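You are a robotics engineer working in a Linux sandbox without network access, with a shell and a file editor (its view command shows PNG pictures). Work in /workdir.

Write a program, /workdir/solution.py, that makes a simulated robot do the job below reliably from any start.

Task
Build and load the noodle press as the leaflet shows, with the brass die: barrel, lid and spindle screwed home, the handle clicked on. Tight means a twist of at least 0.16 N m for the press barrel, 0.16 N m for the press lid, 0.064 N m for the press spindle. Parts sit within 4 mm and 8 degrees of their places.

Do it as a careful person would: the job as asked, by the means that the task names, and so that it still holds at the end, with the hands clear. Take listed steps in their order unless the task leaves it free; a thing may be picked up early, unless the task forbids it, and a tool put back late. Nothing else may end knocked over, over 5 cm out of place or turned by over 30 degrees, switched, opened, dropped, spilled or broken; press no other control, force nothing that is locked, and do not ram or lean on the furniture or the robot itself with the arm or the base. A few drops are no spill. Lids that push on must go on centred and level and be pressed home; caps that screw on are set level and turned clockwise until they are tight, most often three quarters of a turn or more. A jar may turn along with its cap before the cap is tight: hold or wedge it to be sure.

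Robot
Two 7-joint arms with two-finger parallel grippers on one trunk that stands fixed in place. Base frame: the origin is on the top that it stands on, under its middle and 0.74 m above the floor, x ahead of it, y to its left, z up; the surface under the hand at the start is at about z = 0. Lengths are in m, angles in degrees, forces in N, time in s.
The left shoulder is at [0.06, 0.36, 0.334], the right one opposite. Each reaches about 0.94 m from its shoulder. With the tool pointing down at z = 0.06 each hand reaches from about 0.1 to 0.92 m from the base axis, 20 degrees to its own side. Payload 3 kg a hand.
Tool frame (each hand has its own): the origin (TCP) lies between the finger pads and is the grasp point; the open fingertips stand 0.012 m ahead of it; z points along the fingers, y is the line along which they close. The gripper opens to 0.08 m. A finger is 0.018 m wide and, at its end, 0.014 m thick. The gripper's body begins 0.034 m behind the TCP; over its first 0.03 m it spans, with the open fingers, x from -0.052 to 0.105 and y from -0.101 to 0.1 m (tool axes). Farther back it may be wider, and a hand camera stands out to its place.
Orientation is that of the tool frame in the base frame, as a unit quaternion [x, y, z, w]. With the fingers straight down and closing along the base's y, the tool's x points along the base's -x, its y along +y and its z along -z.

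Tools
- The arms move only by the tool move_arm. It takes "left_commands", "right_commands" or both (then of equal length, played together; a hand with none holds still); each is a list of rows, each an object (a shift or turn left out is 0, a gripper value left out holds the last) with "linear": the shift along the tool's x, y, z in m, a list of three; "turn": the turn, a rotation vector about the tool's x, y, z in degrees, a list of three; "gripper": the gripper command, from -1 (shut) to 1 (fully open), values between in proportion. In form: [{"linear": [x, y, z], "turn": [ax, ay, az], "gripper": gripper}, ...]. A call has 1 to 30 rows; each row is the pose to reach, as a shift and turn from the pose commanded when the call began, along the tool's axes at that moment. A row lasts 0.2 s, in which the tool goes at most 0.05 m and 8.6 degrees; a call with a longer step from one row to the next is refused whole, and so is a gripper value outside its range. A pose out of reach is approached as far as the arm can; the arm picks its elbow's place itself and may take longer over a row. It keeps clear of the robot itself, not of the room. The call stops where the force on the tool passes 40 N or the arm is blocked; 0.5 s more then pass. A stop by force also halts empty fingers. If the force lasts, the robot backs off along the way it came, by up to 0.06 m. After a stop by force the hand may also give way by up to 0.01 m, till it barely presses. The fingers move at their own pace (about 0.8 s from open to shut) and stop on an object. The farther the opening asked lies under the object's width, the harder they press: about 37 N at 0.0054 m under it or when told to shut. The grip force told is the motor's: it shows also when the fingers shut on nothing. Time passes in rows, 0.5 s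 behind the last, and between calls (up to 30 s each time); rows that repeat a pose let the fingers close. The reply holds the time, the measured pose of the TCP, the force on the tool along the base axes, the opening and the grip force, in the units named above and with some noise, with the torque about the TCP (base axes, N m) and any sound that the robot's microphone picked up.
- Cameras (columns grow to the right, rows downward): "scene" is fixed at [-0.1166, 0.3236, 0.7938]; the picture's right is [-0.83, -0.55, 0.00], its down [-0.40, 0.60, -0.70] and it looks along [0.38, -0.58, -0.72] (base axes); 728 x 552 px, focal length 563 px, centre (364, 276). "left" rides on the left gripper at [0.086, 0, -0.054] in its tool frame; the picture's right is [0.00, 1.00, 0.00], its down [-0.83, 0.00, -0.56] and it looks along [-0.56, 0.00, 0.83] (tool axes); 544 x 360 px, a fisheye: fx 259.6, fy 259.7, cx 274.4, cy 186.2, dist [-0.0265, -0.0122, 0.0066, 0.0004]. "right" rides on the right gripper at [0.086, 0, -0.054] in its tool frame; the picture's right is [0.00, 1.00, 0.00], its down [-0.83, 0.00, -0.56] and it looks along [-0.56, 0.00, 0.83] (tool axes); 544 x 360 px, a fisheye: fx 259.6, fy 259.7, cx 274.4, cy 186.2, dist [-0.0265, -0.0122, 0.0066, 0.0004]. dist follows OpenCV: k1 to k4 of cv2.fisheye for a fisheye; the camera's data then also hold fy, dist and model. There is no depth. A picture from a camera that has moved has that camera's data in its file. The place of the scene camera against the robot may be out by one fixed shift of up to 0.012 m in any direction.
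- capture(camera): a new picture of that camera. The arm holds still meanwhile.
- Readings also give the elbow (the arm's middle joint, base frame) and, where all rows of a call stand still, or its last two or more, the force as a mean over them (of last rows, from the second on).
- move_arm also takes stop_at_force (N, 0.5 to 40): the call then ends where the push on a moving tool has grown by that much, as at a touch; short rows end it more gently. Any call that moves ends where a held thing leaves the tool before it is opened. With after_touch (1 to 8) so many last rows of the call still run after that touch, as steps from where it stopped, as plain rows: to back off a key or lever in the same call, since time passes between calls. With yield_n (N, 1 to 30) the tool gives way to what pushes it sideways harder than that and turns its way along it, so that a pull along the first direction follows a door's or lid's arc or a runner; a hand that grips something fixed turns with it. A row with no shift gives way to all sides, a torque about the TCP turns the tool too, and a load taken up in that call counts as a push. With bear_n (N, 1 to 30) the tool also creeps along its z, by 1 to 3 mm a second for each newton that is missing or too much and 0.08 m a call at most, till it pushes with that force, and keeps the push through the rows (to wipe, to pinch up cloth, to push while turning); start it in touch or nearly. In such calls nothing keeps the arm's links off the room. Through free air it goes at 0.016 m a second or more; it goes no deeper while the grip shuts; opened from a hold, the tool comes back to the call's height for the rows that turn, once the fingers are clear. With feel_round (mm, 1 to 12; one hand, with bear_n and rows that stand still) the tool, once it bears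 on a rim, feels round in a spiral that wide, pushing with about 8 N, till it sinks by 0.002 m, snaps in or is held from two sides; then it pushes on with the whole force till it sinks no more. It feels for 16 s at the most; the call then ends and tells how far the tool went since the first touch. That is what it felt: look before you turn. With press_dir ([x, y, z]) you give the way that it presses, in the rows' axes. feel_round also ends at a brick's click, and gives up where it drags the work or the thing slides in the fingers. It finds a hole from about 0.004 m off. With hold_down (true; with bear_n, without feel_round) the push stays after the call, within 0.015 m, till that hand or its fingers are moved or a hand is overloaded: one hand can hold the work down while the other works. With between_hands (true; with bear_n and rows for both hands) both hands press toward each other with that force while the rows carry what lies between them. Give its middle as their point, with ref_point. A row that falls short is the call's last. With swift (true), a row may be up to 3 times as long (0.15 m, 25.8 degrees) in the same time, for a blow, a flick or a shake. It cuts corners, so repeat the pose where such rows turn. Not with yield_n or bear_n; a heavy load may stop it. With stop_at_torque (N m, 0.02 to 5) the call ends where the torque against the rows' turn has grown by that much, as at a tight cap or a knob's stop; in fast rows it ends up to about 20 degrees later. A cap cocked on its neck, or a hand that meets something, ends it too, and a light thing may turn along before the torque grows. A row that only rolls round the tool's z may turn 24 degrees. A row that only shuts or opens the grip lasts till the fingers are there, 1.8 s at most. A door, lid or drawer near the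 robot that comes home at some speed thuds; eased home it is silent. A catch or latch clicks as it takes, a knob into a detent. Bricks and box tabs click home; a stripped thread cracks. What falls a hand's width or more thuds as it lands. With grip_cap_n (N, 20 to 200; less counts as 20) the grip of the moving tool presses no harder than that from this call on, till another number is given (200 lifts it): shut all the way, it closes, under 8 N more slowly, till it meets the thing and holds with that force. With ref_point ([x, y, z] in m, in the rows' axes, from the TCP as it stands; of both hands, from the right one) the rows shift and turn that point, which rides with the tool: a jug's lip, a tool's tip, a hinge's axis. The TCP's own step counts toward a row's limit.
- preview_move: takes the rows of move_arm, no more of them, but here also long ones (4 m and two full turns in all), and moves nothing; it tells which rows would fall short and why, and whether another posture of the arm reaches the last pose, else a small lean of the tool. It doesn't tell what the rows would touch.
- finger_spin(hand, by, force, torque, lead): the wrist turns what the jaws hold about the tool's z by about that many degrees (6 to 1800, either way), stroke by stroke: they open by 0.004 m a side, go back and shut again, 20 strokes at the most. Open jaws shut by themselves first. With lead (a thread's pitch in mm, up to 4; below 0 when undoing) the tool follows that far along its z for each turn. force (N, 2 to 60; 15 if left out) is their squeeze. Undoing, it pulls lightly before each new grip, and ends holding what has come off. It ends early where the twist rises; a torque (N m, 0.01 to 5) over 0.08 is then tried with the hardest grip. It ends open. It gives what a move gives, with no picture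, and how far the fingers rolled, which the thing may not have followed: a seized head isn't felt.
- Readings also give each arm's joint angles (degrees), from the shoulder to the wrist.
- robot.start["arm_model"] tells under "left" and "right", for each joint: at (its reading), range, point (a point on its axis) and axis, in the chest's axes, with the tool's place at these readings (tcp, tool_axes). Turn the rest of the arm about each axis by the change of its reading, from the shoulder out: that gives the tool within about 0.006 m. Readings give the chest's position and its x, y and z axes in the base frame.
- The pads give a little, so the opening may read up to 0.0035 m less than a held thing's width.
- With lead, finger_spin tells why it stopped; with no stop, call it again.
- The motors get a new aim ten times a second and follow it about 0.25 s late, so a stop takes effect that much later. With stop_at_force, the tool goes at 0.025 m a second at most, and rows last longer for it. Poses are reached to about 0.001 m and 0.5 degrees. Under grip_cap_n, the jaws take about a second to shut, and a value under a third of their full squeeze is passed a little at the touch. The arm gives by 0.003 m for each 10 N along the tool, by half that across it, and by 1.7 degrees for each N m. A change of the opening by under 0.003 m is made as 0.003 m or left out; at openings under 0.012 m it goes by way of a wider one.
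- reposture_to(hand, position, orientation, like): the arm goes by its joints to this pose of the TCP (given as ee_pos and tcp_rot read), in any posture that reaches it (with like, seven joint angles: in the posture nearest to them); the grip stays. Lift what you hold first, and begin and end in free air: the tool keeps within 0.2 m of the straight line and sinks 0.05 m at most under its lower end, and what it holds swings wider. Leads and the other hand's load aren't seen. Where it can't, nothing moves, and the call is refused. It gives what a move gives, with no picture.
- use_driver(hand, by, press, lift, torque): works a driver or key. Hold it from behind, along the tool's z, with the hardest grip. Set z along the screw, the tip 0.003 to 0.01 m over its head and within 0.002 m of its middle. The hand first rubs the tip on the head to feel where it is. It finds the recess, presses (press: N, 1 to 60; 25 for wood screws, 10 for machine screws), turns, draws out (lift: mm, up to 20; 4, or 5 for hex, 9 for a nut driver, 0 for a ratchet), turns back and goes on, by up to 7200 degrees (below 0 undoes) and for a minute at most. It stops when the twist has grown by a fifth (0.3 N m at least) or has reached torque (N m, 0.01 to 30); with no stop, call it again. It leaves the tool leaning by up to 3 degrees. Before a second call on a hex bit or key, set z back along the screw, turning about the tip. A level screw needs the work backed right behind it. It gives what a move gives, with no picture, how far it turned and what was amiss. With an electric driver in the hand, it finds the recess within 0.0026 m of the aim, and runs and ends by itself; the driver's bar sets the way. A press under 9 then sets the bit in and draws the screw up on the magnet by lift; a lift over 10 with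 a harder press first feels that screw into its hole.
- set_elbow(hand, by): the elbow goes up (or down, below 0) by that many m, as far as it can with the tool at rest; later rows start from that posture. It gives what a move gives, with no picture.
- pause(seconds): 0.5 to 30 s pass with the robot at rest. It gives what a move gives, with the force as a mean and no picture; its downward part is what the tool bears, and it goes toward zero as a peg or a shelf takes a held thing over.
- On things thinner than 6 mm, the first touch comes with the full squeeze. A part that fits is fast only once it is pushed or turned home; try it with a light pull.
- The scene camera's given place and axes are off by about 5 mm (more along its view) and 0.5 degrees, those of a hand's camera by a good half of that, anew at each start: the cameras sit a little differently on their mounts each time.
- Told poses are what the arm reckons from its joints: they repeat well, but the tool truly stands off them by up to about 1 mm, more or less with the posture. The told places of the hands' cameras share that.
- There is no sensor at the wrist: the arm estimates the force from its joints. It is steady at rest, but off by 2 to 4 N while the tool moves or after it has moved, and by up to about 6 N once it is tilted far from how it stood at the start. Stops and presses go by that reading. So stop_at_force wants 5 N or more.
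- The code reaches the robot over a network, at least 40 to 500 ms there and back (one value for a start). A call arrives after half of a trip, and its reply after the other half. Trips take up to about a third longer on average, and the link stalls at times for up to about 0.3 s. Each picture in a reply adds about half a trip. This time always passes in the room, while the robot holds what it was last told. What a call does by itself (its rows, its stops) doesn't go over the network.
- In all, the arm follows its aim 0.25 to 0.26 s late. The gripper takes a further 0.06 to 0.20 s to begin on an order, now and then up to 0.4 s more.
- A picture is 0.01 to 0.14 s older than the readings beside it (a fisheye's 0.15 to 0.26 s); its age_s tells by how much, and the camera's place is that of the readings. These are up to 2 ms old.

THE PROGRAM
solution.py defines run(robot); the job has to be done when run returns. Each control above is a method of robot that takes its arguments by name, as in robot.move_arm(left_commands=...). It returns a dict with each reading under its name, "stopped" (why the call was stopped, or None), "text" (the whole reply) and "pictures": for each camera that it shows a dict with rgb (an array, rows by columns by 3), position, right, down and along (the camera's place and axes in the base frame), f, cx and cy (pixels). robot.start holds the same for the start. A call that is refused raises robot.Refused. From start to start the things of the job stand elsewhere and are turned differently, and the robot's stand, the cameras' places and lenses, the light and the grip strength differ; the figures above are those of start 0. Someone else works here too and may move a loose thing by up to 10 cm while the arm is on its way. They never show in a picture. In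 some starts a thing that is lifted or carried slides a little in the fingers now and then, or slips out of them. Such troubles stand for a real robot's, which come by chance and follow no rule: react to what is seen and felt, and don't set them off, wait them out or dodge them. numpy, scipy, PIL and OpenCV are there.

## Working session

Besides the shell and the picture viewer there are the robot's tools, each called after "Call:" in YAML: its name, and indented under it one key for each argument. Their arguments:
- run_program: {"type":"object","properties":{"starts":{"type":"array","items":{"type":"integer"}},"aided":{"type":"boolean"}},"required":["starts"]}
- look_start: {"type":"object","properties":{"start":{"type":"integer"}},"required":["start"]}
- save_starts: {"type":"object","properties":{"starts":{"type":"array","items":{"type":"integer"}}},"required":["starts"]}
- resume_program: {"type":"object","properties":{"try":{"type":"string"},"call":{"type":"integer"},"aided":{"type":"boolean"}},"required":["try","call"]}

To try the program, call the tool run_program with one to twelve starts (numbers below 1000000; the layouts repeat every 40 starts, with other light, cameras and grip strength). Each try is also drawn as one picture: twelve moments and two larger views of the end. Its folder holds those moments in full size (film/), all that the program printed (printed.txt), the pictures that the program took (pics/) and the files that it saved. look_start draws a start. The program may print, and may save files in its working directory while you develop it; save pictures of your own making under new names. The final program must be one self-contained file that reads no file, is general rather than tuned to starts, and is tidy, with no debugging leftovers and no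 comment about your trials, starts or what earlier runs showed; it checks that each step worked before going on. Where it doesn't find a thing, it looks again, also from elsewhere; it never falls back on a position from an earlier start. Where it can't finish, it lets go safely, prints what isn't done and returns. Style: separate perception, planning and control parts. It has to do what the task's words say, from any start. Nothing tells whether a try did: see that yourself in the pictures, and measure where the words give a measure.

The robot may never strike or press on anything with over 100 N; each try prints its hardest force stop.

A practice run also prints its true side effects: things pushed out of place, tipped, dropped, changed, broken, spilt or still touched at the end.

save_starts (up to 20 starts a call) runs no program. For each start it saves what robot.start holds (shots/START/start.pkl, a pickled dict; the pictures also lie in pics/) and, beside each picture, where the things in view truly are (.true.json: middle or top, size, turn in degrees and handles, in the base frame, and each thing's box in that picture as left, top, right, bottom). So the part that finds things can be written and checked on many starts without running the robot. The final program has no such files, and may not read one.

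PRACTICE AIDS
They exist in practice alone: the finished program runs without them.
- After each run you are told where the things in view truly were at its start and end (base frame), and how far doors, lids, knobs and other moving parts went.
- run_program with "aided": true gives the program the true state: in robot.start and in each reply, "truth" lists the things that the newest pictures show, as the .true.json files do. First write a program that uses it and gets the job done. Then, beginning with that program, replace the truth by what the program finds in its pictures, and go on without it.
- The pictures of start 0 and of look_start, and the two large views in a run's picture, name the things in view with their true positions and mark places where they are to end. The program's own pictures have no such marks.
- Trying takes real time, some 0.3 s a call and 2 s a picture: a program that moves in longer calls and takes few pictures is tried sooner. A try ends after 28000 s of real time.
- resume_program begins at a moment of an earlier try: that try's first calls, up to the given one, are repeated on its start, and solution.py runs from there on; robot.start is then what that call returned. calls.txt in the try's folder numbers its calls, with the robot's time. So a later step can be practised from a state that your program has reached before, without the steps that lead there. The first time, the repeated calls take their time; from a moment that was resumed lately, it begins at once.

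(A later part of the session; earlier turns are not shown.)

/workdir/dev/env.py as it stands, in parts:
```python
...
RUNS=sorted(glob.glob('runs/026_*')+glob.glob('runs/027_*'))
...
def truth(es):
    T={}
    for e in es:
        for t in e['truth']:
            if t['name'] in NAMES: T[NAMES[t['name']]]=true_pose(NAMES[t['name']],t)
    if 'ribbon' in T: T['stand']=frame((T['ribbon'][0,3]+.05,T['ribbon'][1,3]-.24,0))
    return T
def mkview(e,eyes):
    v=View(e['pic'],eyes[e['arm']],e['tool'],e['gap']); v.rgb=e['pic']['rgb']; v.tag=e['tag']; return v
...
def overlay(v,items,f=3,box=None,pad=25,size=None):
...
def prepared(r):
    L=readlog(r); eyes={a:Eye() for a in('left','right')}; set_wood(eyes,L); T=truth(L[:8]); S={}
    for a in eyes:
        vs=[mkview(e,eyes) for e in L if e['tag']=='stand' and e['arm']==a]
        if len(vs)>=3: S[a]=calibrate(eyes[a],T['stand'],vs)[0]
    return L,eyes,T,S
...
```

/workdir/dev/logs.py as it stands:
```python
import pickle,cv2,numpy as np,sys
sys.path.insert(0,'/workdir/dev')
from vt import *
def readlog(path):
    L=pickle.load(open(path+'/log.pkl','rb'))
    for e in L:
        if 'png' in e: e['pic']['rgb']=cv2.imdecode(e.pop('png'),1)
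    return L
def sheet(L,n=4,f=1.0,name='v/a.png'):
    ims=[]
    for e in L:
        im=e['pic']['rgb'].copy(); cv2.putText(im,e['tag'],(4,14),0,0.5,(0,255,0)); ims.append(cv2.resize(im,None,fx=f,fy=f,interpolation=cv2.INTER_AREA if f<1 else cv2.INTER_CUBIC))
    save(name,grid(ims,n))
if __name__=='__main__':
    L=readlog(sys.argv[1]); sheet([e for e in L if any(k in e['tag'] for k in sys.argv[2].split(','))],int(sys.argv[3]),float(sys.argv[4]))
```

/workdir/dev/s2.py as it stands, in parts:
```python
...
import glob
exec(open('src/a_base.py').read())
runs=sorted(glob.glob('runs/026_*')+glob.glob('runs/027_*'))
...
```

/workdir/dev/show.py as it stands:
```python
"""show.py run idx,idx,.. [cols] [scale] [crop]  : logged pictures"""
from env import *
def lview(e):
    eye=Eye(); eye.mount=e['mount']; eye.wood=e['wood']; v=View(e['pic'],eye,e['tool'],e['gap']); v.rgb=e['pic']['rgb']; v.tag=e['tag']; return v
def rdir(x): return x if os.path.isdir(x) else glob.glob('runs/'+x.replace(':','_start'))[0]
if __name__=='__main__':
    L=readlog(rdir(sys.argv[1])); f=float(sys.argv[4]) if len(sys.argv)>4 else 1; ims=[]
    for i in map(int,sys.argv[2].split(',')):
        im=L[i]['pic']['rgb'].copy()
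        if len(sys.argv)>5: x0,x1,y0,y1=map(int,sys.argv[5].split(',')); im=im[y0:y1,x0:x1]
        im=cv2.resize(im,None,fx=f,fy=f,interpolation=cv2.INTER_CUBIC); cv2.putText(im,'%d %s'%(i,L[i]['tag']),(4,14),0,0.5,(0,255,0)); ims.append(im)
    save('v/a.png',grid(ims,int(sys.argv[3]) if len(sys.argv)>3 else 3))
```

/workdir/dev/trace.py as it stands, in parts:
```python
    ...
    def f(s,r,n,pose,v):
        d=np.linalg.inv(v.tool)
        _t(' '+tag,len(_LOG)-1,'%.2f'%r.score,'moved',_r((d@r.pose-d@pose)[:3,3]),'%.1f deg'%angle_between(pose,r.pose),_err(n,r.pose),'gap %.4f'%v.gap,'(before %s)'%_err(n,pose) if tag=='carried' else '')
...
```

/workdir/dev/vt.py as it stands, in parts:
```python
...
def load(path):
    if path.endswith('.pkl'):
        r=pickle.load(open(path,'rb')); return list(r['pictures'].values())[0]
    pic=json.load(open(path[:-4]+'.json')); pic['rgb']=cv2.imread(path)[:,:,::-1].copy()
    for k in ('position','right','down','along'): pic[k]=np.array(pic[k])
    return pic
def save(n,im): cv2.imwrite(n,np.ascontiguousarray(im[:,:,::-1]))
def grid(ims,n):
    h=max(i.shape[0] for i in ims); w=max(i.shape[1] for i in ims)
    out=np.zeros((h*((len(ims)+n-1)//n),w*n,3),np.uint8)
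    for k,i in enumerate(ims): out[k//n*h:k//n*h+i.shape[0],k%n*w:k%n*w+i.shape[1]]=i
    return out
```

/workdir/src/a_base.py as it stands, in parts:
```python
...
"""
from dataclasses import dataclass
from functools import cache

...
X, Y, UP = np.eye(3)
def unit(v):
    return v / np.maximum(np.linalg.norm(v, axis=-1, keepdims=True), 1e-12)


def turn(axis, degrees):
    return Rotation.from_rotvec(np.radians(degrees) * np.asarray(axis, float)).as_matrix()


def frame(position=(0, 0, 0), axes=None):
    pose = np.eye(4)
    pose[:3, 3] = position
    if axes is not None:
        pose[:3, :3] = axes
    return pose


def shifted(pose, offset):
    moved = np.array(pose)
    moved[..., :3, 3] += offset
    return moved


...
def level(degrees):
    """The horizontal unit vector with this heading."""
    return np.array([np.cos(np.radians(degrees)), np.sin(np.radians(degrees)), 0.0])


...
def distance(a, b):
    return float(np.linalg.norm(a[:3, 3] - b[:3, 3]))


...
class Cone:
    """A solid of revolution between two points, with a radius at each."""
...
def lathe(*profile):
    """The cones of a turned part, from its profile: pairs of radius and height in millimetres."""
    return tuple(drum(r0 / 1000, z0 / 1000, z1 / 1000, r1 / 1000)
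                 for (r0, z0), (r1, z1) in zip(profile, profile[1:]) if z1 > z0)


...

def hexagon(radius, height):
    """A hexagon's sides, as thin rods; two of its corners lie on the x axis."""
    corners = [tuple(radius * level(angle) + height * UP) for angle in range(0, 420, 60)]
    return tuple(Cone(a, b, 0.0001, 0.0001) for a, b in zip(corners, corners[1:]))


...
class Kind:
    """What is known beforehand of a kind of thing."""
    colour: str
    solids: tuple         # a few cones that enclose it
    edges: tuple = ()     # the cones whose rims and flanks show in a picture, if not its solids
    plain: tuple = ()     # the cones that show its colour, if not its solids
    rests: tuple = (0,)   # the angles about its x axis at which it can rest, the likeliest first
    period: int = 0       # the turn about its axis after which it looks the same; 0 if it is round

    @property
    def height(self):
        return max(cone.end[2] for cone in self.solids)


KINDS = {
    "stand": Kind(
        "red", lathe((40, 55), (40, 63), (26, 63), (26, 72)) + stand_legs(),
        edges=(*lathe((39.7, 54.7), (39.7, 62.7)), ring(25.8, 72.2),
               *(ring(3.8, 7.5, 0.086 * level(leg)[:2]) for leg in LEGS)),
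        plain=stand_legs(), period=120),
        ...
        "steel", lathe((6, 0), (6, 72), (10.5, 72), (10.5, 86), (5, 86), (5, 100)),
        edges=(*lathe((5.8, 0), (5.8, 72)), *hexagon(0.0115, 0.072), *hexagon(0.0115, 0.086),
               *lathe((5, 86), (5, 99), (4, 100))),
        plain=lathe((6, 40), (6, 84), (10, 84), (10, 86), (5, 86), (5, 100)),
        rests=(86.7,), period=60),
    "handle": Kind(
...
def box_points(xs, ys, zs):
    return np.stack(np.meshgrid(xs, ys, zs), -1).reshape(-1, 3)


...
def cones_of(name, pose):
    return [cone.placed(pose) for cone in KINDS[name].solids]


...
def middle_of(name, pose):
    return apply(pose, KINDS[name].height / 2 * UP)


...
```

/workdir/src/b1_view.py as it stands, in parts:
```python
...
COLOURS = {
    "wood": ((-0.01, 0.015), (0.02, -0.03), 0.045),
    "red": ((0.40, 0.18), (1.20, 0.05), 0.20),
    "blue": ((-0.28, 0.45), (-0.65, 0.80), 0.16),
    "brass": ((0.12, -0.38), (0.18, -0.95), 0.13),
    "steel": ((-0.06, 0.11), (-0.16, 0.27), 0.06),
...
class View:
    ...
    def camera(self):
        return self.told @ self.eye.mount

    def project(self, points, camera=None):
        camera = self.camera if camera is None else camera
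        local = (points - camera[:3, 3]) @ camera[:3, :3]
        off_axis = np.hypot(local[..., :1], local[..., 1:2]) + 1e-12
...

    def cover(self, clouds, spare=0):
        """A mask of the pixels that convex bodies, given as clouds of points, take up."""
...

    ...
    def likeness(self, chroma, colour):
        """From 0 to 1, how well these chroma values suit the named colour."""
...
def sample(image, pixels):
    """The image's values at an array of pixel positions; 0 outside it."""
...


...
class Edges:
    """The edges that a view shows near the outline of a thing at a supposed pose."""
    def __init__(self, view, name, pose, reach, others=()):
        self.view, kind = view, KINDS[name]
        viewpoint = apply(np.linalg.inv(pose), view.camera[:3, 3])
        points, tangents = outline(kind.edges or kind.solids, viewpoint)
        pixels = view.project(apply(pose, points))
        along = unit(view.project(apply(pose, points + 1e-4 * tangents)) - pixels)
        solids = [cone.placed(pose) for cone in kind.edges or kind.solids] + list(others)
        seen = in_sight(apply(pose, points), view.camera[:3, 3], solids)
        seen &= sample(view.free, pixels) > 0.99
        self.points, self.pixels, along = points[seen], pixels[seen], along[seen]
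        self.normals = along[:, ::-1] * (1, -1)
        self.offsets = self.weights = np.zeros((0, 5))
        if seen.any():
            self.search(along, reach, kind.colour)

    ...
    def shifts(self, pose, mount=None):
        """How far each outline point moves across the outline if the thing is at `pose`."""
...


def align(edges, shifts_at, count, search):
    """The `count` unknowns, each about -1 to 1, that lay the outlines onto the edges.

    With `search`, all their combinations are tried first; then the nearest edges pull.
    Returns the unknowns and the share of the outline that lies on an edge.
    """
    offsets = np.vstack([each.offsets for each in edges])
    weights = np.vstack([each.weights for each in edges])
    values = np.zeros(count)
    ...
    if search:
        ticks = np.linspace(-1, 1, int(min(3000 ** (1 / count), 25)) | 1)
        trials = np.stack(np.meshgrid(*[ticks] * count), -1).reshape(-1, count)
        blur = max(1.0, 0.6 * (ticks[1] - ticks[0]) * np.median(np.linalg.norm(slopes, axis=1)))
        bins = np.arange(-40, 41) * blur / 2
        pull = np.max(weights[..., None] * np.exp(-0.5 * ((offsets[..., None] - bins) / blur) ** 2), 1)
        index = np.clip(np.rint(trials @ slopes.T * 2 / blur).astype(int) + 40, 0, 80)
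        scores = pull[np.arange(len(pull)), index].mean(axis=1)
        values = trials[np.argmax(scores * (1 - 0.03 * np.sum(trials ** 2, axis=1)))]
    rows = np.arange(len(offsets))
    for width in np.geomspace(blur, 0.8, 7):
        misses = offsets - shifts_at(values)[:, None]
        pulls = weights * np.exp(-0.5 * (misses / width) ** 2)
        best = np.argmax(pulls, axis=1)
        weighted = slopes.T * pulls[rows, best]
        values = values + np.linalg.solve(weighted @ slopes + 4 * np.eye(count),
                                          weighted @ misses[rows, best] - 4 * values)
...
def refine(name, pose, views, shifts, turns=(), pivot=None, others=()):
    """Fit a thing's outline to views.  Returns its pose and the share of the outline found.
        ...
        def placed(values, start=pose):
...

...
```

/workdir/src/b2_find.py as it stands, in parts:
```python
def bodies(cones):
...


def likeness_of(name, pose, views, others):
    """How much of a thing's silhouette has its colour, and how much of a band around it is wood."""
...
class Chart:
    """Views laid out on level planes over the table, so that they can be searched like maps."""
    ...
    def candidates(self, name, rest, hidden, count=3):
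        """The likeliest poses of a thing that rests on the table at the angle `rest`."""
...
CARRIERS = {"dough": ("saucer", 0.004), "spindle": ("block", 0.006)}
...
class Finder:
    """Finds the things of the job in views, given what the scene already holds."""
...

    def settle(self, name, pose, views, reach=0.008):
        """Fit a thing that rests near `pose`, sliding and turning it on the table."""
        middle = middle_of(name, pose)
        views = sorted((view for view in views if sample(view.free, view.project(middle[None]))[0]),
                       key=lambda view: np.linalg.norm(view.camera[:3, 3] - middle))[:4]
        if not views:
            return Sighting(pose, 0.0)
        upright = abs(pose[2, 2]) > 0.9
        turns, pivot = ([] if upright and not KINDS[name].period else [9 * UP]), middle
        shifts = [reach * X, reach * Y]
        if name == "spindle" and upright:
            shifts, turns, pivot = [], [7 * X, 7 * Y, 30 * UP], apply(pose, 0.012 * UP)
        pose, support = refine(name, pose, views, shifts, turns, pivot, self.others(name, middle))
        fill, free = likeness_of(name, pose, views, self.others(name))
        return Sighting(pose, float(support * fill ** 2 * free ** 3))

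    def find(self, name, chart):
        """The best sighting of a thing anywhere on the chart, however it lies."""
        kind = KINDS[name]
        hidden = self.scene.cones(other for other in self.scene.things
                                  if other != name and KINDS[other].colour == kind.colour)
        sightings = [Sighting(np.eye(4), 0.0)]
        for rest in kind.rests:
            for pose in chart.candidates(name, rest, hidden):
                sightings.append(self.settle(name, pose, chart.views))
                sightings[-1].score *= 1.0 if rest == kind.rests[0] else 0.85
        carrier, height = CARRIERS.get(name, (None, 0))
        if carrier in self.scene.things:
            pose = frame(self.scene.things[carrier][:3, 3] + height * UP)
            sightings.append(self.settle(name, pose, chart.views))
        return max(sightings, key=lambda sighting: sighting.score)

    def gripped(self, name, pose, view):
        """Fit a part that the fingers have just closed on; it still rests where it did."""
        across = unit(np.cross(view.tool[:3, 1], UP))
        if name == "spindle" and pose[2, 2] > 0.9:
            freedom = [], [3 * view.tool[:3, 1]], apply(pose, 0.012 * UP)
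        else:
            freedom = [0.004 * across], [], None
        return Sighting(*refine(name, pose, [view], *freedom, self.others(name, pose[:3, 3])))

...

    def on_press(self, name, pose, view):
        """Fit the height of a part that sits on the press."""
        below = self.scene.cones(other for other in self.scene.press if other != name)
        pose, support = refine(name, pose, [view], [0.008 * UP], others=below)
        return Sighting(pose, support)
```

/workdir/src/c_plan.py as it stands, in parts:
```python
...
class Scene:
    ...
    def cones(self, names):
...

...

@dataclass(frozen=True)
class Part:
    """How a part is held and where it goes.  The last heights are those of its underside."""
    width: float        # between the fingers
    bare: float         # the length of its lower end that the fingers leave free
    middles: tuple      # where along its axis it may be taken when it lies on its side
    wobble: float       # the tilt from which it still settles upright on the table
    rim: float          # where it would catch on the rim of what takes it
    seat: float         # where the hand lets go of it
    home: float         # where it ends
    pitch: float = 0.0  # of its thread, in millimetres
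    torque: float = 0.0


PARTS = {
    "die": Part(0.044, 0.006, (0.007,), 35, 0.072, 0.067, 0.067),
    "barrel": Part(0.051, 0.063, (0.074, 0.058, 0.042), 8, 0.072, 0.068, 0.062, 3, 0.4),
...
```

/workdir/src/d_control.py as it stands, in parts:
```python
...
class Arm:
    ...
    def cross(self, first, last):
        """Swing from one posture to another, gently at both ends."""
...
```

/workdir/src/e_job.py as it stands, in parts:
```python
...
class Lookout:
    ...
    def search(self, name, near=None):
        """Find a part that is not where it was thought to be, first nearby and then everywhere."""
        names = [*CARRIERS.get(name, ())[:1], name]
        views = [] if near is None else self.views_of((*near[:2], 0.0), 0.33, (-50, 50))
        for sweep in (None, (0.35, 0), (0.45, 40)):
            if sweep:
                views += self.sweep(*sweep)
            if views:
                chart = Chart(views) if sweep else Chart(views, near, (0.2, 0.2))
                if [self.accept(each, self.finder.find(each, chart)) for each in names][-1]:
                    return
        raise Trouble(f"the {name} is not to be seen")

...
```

View /workdir/v/a.png

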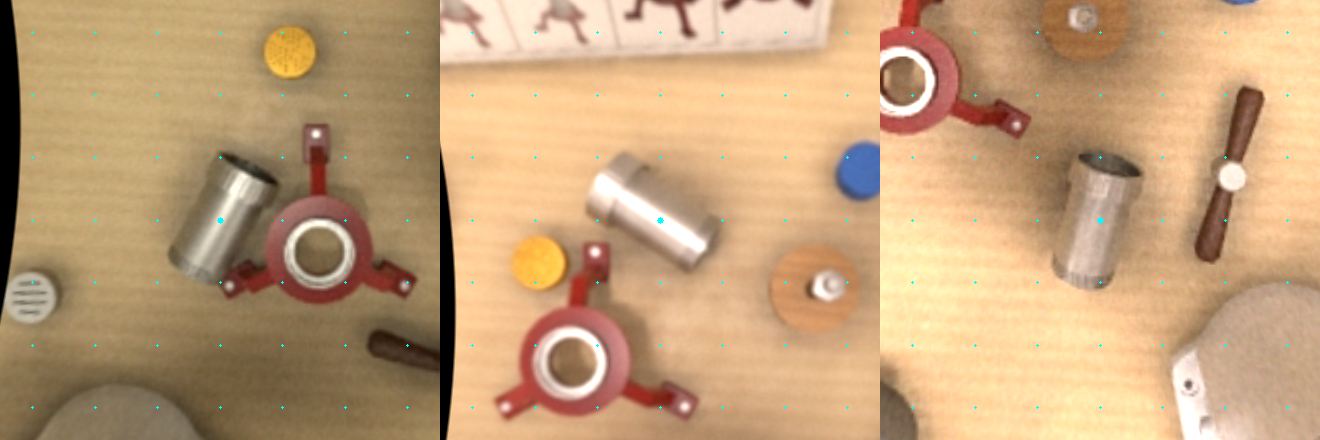

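```bash
cd /workdir; python3 - <<'E'
def sub(f,a,b,cnt=1):
    s=open(f).read(); assert s.count(a)>=1,(f,a); open(f,'w').write(s.replace(a,b) if cnt==0 else s.replace(a,b,cnt))
def cut(f,a,b,new):
    s=open(f).read(); i=s.index(a); j=s.index(b,i) if b else len(s); open(f,'w').write(s[:i]+new+s[j:])
A='src/a_base.py'; V='src/b1_view.py'; F='src/b2_find.py'; P='src/c_plan.py'; C='src/d_control.py'; J='src/e_job.py'
cut(A,'def hexagon(','@dataclass(frozen=True)\nclass Kind','''def hexagonal(radius, bottom, top):
    """The edges of a hexagonal prism, as thin rods; two of its corners lie on the x axis."""
    corners = [[tuple(radius * level(angle) + height * UP) for angle in range(0, 420, 60)]
               for height in (bottom, top)]
    pairs = [pair for row in corners for pair in zip(row, row[1:])] + list(zip(*corners))[:6]
    return tuple(Cone(a, b, 0.0001, 0.0001) for a, b in pairs)


''')
sub(A,'*hexagon(0.0115, 0.072), *hexagon(0.0115, 0.086),','*hexagonal(0.0115, 0.072, 0.086),')
sub(A,'''    plain: tuple = ()     # the cones that show its colour, if not its solids
''','''    plain: tuple = ()     # the cones that show its colour, if not its solids
    core: tuple = ()      # cones that hide what is behind them, but have no edges of their own
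''')
sub(A,"        rests=(86.7,), period=60),","        core=lathe((10.3, 72.5), (10.3, 85.5)), rests=(86.7,), period=60),")
sub(V,"solids = [cone.placed(pose) for cone in kind.edges or kind.solids] + list(others)","solids = [cone.placed(pose) for cone in (kind.edges or kind.solids) + kind.core] + [*others]")
cut(F,'@dataclass\nclass Sighting','CARRIERS','''@dataclass
class Sighting:
    """A pose, and the shares of: the outline that lies on edges, the silhouette that has the right
    colour, and the band around it that shows only the table."""
    pose: np.ndarray
    support: float = 0.0
    fill: float = 1.0
    free: float = 1.0
    odds: float = 1.0

    @property
    def score(self):
        return self.odds * self.support * self.fill * self.free ** 2


''')
cut(F,'    def settle(','    def on_press(','''    def settle(self, name, pose, views, reach=0.008):
        """Fit a thing that rests near `pose`, sliding and turning it where it lies."""
        middle = middle_of(name, pose)
        views = sorted((view for view in views if sample(view.free, view.project(middle[None]))[0]),
                       key=lambda view: np.linalg.norm(view.camera[:3, 3] - middle))[:4]
        if not views:
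            return Sighting(pose)
        swing = 9 if abs(pose[2, 2]) < 0.9 or KINDS[name].period else 0
        swing = 30 if name == "spindle" and pose[2, 2] > 0.9 else swing
        pose, support = refine(name, pose, views, [reach * X, reach * Y], [swing * UP] * (swing > 0),
                               middle, self.others(name, middle))
        return Sighting(pose, support, *likeness_of(name, pose, views, self.others(name)))

    def find(self, name, chart, expected=None):
        """The best sighting of a thing anywhere on the chart, however it lies."""
        kind = KINDS[name]
        hidden = self.scene.cones(other for other in self.scene.things
                                  if other != name and KINDS[other].colour == kind.colour)
        guesses = [(pose, 1.0 if rest == kind.rests[0] else 0.85)
                   for rest in kind.rests for pose in chart.candidates(name, rest, hidden)]
        carrier, height = CARRIERS.get(name, (None, 0))
        if carrier in self.scene.things:
            seat = frame(self.scene.things[carrier][:3, 3] + height * UP)
            guesses = [(shifted(pose, height * UP * (distance(pose, seat) < 0.05)), odds)
                       for pose, odds in guesses] + [(seat, 1.1)]
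        if expected is not None:
            guesses.append((expected, 1.1))
        sightings = [replace(self.settle(name, pose, chart.views), odds=odds) for pose, odds in guesses]
        best = max(sightings, key=lambda sighting: sighting.score, default=Sighting(np.eye(4)))
        again = replace(self.settle(name, best.pose, chart.views, 0.004), odds=best.odds)
        return max(best, again, key=lambda sighting: sighting.score)

    def gripped(self, name, pose, view):
        """Fit a part that the fingers have just closed on; it still rests where it did."""
        across = unit(np.cross(view.tool[:3, 1], UP))
        return Sighting(*refine(name, pose, [view], [0.003 * across],
                                others=self.others(name, pose[:3, 3])))

    def slide(self, name, in_hand, before, now):
        """How a part has slid and swung between the pads from one view to a later one.

        Returns the move, in the tool's frame.
        """
        def move(values):
            return frame((0.01 * values[0], 0, 0.01 * values[1]), turn(Y, 14 * values[2]))

        def shifts_at(values):
            return edges.shifts(before.tool @ move(values) @ in_hand)

        later = copy(before)
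        later.tone, later.chroma = now.tone, now.chroma
        earlier, edges = (Edges(view, name, before.tool @ in_hand, reach)
                          for view, reach in ((before, 2.5), (later, 30)))
        edges.offsets -= earlier.offsets[:, :1]
        edges.weights *= np.sqrt(earlier.weights[:, :1])
        values, support = align([edges], shifts_at, 3, search=True, reluctance=0.15)
        return Sighting(move(values), support)

    def hanging(self, name, pose, view):
        """Fit a long part whose height in the fingers is known: where it hangs, and how."""
        x, y, _, tcp = view.tool[:3].T
        return Sighting(*refine(name, pose, [view], [0.003 * unit(np.cross(y, UP))], [6 * y], tcp))

''')
sub(V,'def align(edges, shifts_at, count, search):','def align(edges, shifts_at, count, search, reluctance=0.03):')
sub(V,'(1 - 0.03 * np.sum(trials ** 2, axis=1))','(1 - reluctance * np.linalg.norm(trials, axis=1))')
sub(A,'from dataclasses import dataclass\n','from copy import copy\nfrom dataclasses import dataclass, replace\n')
E
cat > dev/q4.py <<'E'
from show import *
class Sc(Scene):
    def __init__(s): s.things={}; s.press=['stand']
rng=np.random.default_rng(0); res={}
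for r in RUNS[int(sys.argv[1])::2]:
    L,eyes,T,S=prepared(r)
    for k,e in enumerate(L):
        if not e['tag'].startswith('hover'): continue
        n=e['tag'].split()[1]; v=mkview(e,eyes); sc=Sc(); sc.things={**T,**truth(L[:k+1])}; p=sc.things[n].copy(); sc.things.pop('ribbon',0); sc.things.pop('leaflet',0); F=Finder(sc)
        if n=='spindle': p=p@frame(axes=turn(UP,30))
        if n=='barrel': p=F.find(n,Chart([mkview(x,eyes) for x in L[:8]])).pose
        for d in (0.002,0.015,0.04):
            q=shifted(p,d*level(rng.uniform(0,360))); t=time.time()
            s=F.find(n,Chart([v],middle_of(n,q),(.12,.12)),q); err=(middle_of(n,s.pose)-middle_of(n,p))*1000
            ok=np.linalg.norm(err)<3.5 and s.pose[:3,2]@p[:3,2]>.98
            res.setdefault((n,d),[]).append(('%.2f'%s.score)[1:]+('' if ok else '!%d'%np.linalg.norm(err)))
        q=shifted(p,0.2*Y*np.sign(-p[1,3]+T['stand'][1,3])); 
        sc.things['x']=None; del sc.things['x']
print(time.time()-t)
for k in sorted(res): print(k,*res[k])
E
(python3 dev/q4.py 0 > /tmp/o0 & python3 dev/q4.py 1 > /tmp/o1; wait); paste /tmp/o0 /tmp/o1 | sed "s/\t([^)]*)//"
```

```text
1.4880201816558838	0.79654860496521
('barrel', 0.002) .09 .22 .23 .28 .13 .28 .16 .31 .24 .41 .23 .31
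('barrel', 0.015) .08!75 .22 .21 .28 .13 .26 .08!17 .28 .22 .37 .21 .18!12
('barrel', 0.04) .04!41 .20 .07!11 .10!13 .04!13 .26 .09!70 .28 .22 .37 .21 .11!23
('die', 0.002) .41 .53 .28 .62 .65 .08 .43!3 .81 .68 .54 .79 .52
('die', 0.015) .37 .49 .26 .57 .59 .07 .40!3 .74 .62 .50 .72 .48
('die', 0.04) .37 .48 .26 .57 .59 .07 .40!3 .74 .62 .50 .72 .48
('dough', 0.002) .29 .25 .33 .22 .30 .37 .29 .42 .43 .29 .30 .48
('dough', 0.015) .29 .25 .33 .22 .30 .37 .29 .42 .43 .29 .30 .47
('dough', 0.04) .29 .25 .33 .22 .30 .37 .29 .42 .43 .29 .30 .47
('handle', 0.002) .16 .06 .30 .16 .14 .12 .16 .27 .20 .23 .26
('handle', 0.015) .15 .06 .26 .14 .13 .11 .14 .25 .18 .21 .24
('handle', 0.04) .15 .04!1 .26 .14 .13 .11 .14 .24 .18 .21 .24
('lid', 0.002) .51 .46 .35 .16 .58 .52 .62 .39 .19!3 .45 .32 .39
('lid', 0.015) .42 .42 .35 .14 .50 .47 .57 .34 .18 .38 .29 .35
('lid', 0.04) .43 .42 .35 .14 .50 .47 .57 .34 .17 .38 .29 .35
('piston', 0.002) .75 .35 .61 .67 .82 .73 .65!4 .51 .46 .54 .68 .45
('piston', 0.015) .69 .34 .55 .60 .74 .66 .65!4 .47 .41 .49 .62 .41
('piston', 0.04) .69 .32 .55 .61 .74 .66 .60!4 .47 .41 .49 .62 .41
('spindle', 0.002) .29 .29 .35 .32 .31 .29 .20!7 .32 .25 .37 .26
('spindle', 0.015) .29 .29 .35 .28 .31 .29 .20!16 .32 .25 .37 .26
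('spindle', 0.04) .29 .29 .35 .28 .31 .29 .19!15 .32 .25 .37 .26
```

```bash
cd /workdir; cat > dev/q5.py <<'E'
from show import *
class Sc(Scene):
    def __init__(s): s.things={}; s.press=['stand']
ims=[]
for r in RUNS[0::2]:
    L,eyes,T,S=prepared(r)
    for k,e in enumerate(L):
        if not e['tag'].startswith('hover'): continue
        n=e['tag'].split()[1]; v=mkview(e,eyes); sc=Sc(); sc.things={**T,**truth(L[:k+1])}; p=sc.things[n].copy(); sc.things.pop('ribbon',0); sc.things.pop('leaflet',0); F=Finder(sc)
        if n=='barrel': p=F.find(n,Chart([mkview(x,eyes) for x in L[:8]])).pose
        if n in('spindle','dough'): continue
        s=F.settle(n,p,[v])
        if s.score<{'die':.3,'lid':.2,'handle':.1,'barrel':.13,'piston':.35}[n]:
            print(r,n,'%.2f %.2f %.2f'%(s.support,s.fill,s.free))
            a=overlay(v,[(n,s.pose)],f=1)[:300,120:420]; b=np.dstack([v.likeness(v.chroma,KINDS[n].colour),v.likeness(v.chroma,'wood'),0*v.free])
            ims.append(np.vstack([a,(b*255).astype(np.uint8)[:300,120:420]]))
save('v/a.png',grid(ims[:6],6))
E
python3 dev/q5.py
```

```text
runs/026_start1 barrel 0.29 0.61 0.67
runs/027_start10 piston 0.74 0.95 0.67
runs/027_start14 die 0.57 0.96 0.68
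runs/027_start14 handle 0.19 0.34 0.93
runs/027_start3 lid 0.67 0.82 0.51
runs/027_start5 barrel 0.27 0.65 0.82
runs/027_start7 die 0.67 0.76 0.37
```

View /workdir/v/a.png

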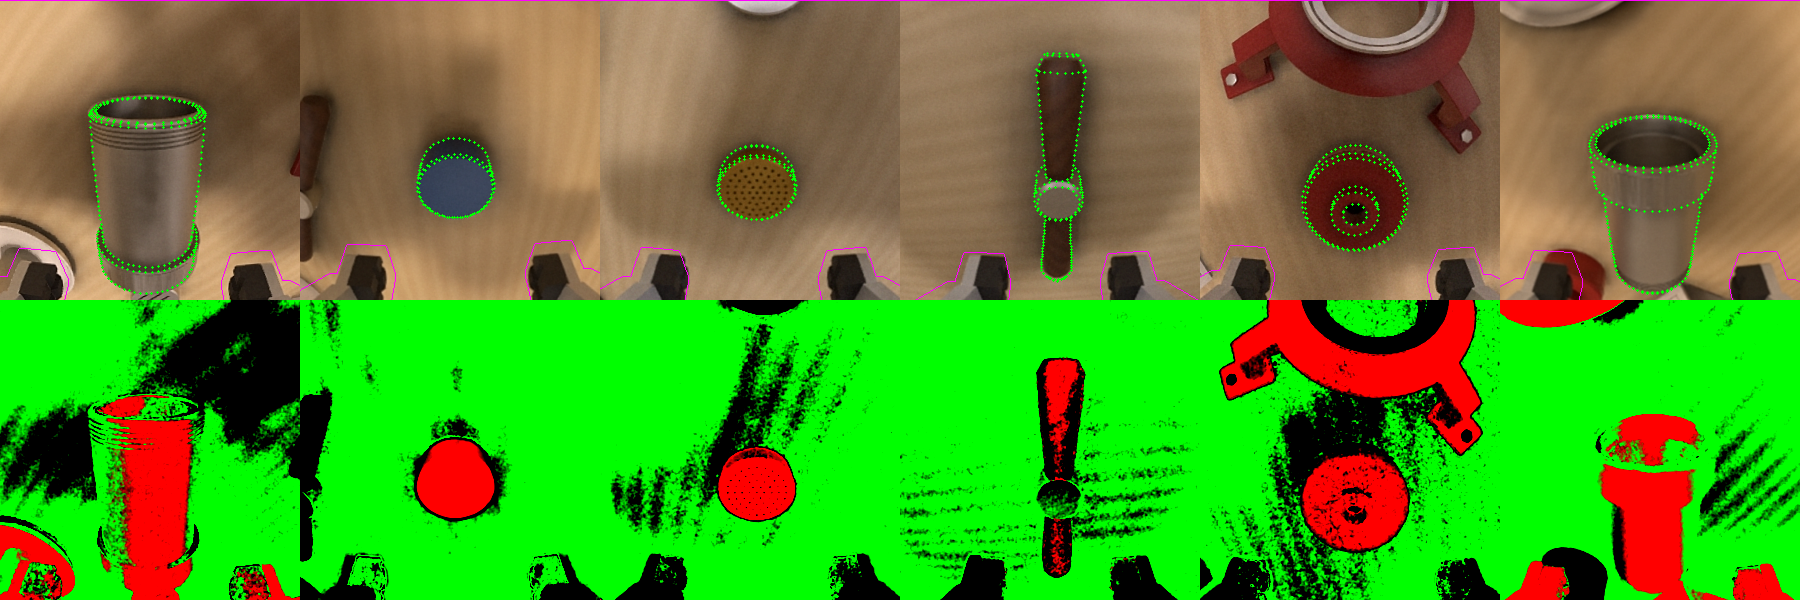

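```bash
cd /workdir; cat > dev/q6.py <<'E'
from show import *
class Sc(Scene):
    def __init__(s): s.things={}; s.press=['stand']
D={}
rng=np.random.default_rng(0)
for ri,r in enumerate(RUNS):
    L,eyes,T,S=prepared(r)
    sc=Sc(); sc.things=dict(T); sc.things.pop('leaflet'); sc.things.pop('ribbon',0); B=Finder(sc).find('barrel',Chart([mkview(x,eyes) for x in L[:8]])).pose
    for k,e in enumerate(L):
        if not (e['tag'].startswith('hover') or e['tag']=='survey'): continue
        v=mkview(e,eyes); TT={**T,**truth(L[:k+1])}; TT.pop('leaflet'); rib=TT.pop('ribbon',None)
        if np.linalg.norm(middle_of('barrel',TT['barrel'])-middle_of('barrel',B))<.006: TT['barrel']=B
        lum=np.log(v.rgb.astype(float).mean(2)+6); 
        allc=[c for n,p in TT.items() for c in cones_of(n,p)]+([c for c in cones_of('die',rib)] if rib is not None else [])
        m=v.cover(bodies(allc),spare=3)
        G=box_points(np.linspace(.2,.42,150),np.linspace(-.5,.5,600),(0,)); px=v.project(G).round().astype(int); ok=(px>=0).all(1)&(px<(544,360)).all(1); px=px[ok]; px=px[(v.free[px[:,1],px[:,0]]>0)&(m[px[:,1],px[:,0]]==0)]
        px=np.unique(px,axis=0)
        if len(px)<500: continue
        px=px[rng.choice(len(px),400)]; l0=np.median(lum[px[:,1],px[:,0]])
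        def add(n,rows,cols): D.setdefault(n,[]).append(np.c_[v.chroma[rows,cols]-v.eye.wood,lum[rows,cols]-l0,np.full(len(rows),ri),np.full(len(rows),e['tag']=='survey')])
        add('wood',px[:,1],px[:,0])
        for n,p in TT.items():
            if sample(v.free,v.project(middle_of(n,p)[None]))[0]<1 or distance(v.camera,p)>(.5 if e['tag']=='survey' else .22): continue
            kd=KINDS[n]; core=cv2.erode(v.cover(bodies(c.placed(p) for c in kd.plain or kd.solids)),np.ones((5,5),np.uint8))
            oth=v.cover(bodies([c for n2,p2 in TT.items() if n2!=n and not(n in CARRIERS and n2==CARRIERS[n][0]) for c in cones_of(n2,p2)]),spare=2)
            rr,cc=np.nonzero((core>0)&(v.free>0)&(oth==0))
            if len(rr)>20: i=rng.choice(len(rr),150); add(n,rr[i],cc[i])
pickle.dump({k:np.vstack(x) for k,x in D.items()},open('/tmp/chroma.pkl','wb'))
E
python3 dev/q6.py; cat > dev/q7.py <<'E'
from env import *
D=pickle.load(open('/tmp/chroma.pkl','rb')); ims=[]
for n,c in(('wood','wood'),('handle','walnut'),('dough','cream'),('barrel','steel'),('spindle','steel'),('block','beech')):
    d=D[n]; S=520; im=np.zeros((400,400,3),np.uint8); f=lambda p:(np.asarray(p)*(S,-S)+(160,200)).astype(int)
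    d=d[np.random.default_rng(0).permutation(len(d))[:14000]]
    col=cv2.applyColorMap(np.clip((d[:,2]+1.2)/1.7*255,0,255).astype(np.uint8),cv2.COLORMAP_JET)[:,0,::-1]
    for p,cc in zip(f(d[:,:2]),col):
        if (p>=0).all() and (p<400).all(): im[p[1],p[0]]=cc
    for k in range(-3,5): cv2.circle(im,tuple(f((k*.1,0)).tolist()),2,(255,255,255),-1); cv2.circle(im,tuple(f((0,k*.1)).tolist()),2,(255,255,255),-1)
    a,b,w=COLOURS[c]
    for p in(a,b): cv2.circle(im,tuple(f(p).tolist()),int(w*S),(255,255,255),1)
    cv2.putText(im,n,(3,13),0,.5,(255,255,255)); ims.append(im)
save('v/a.png',grid(ims,3))
E
python3 dev/q7.py
```

```text
(no output)
```

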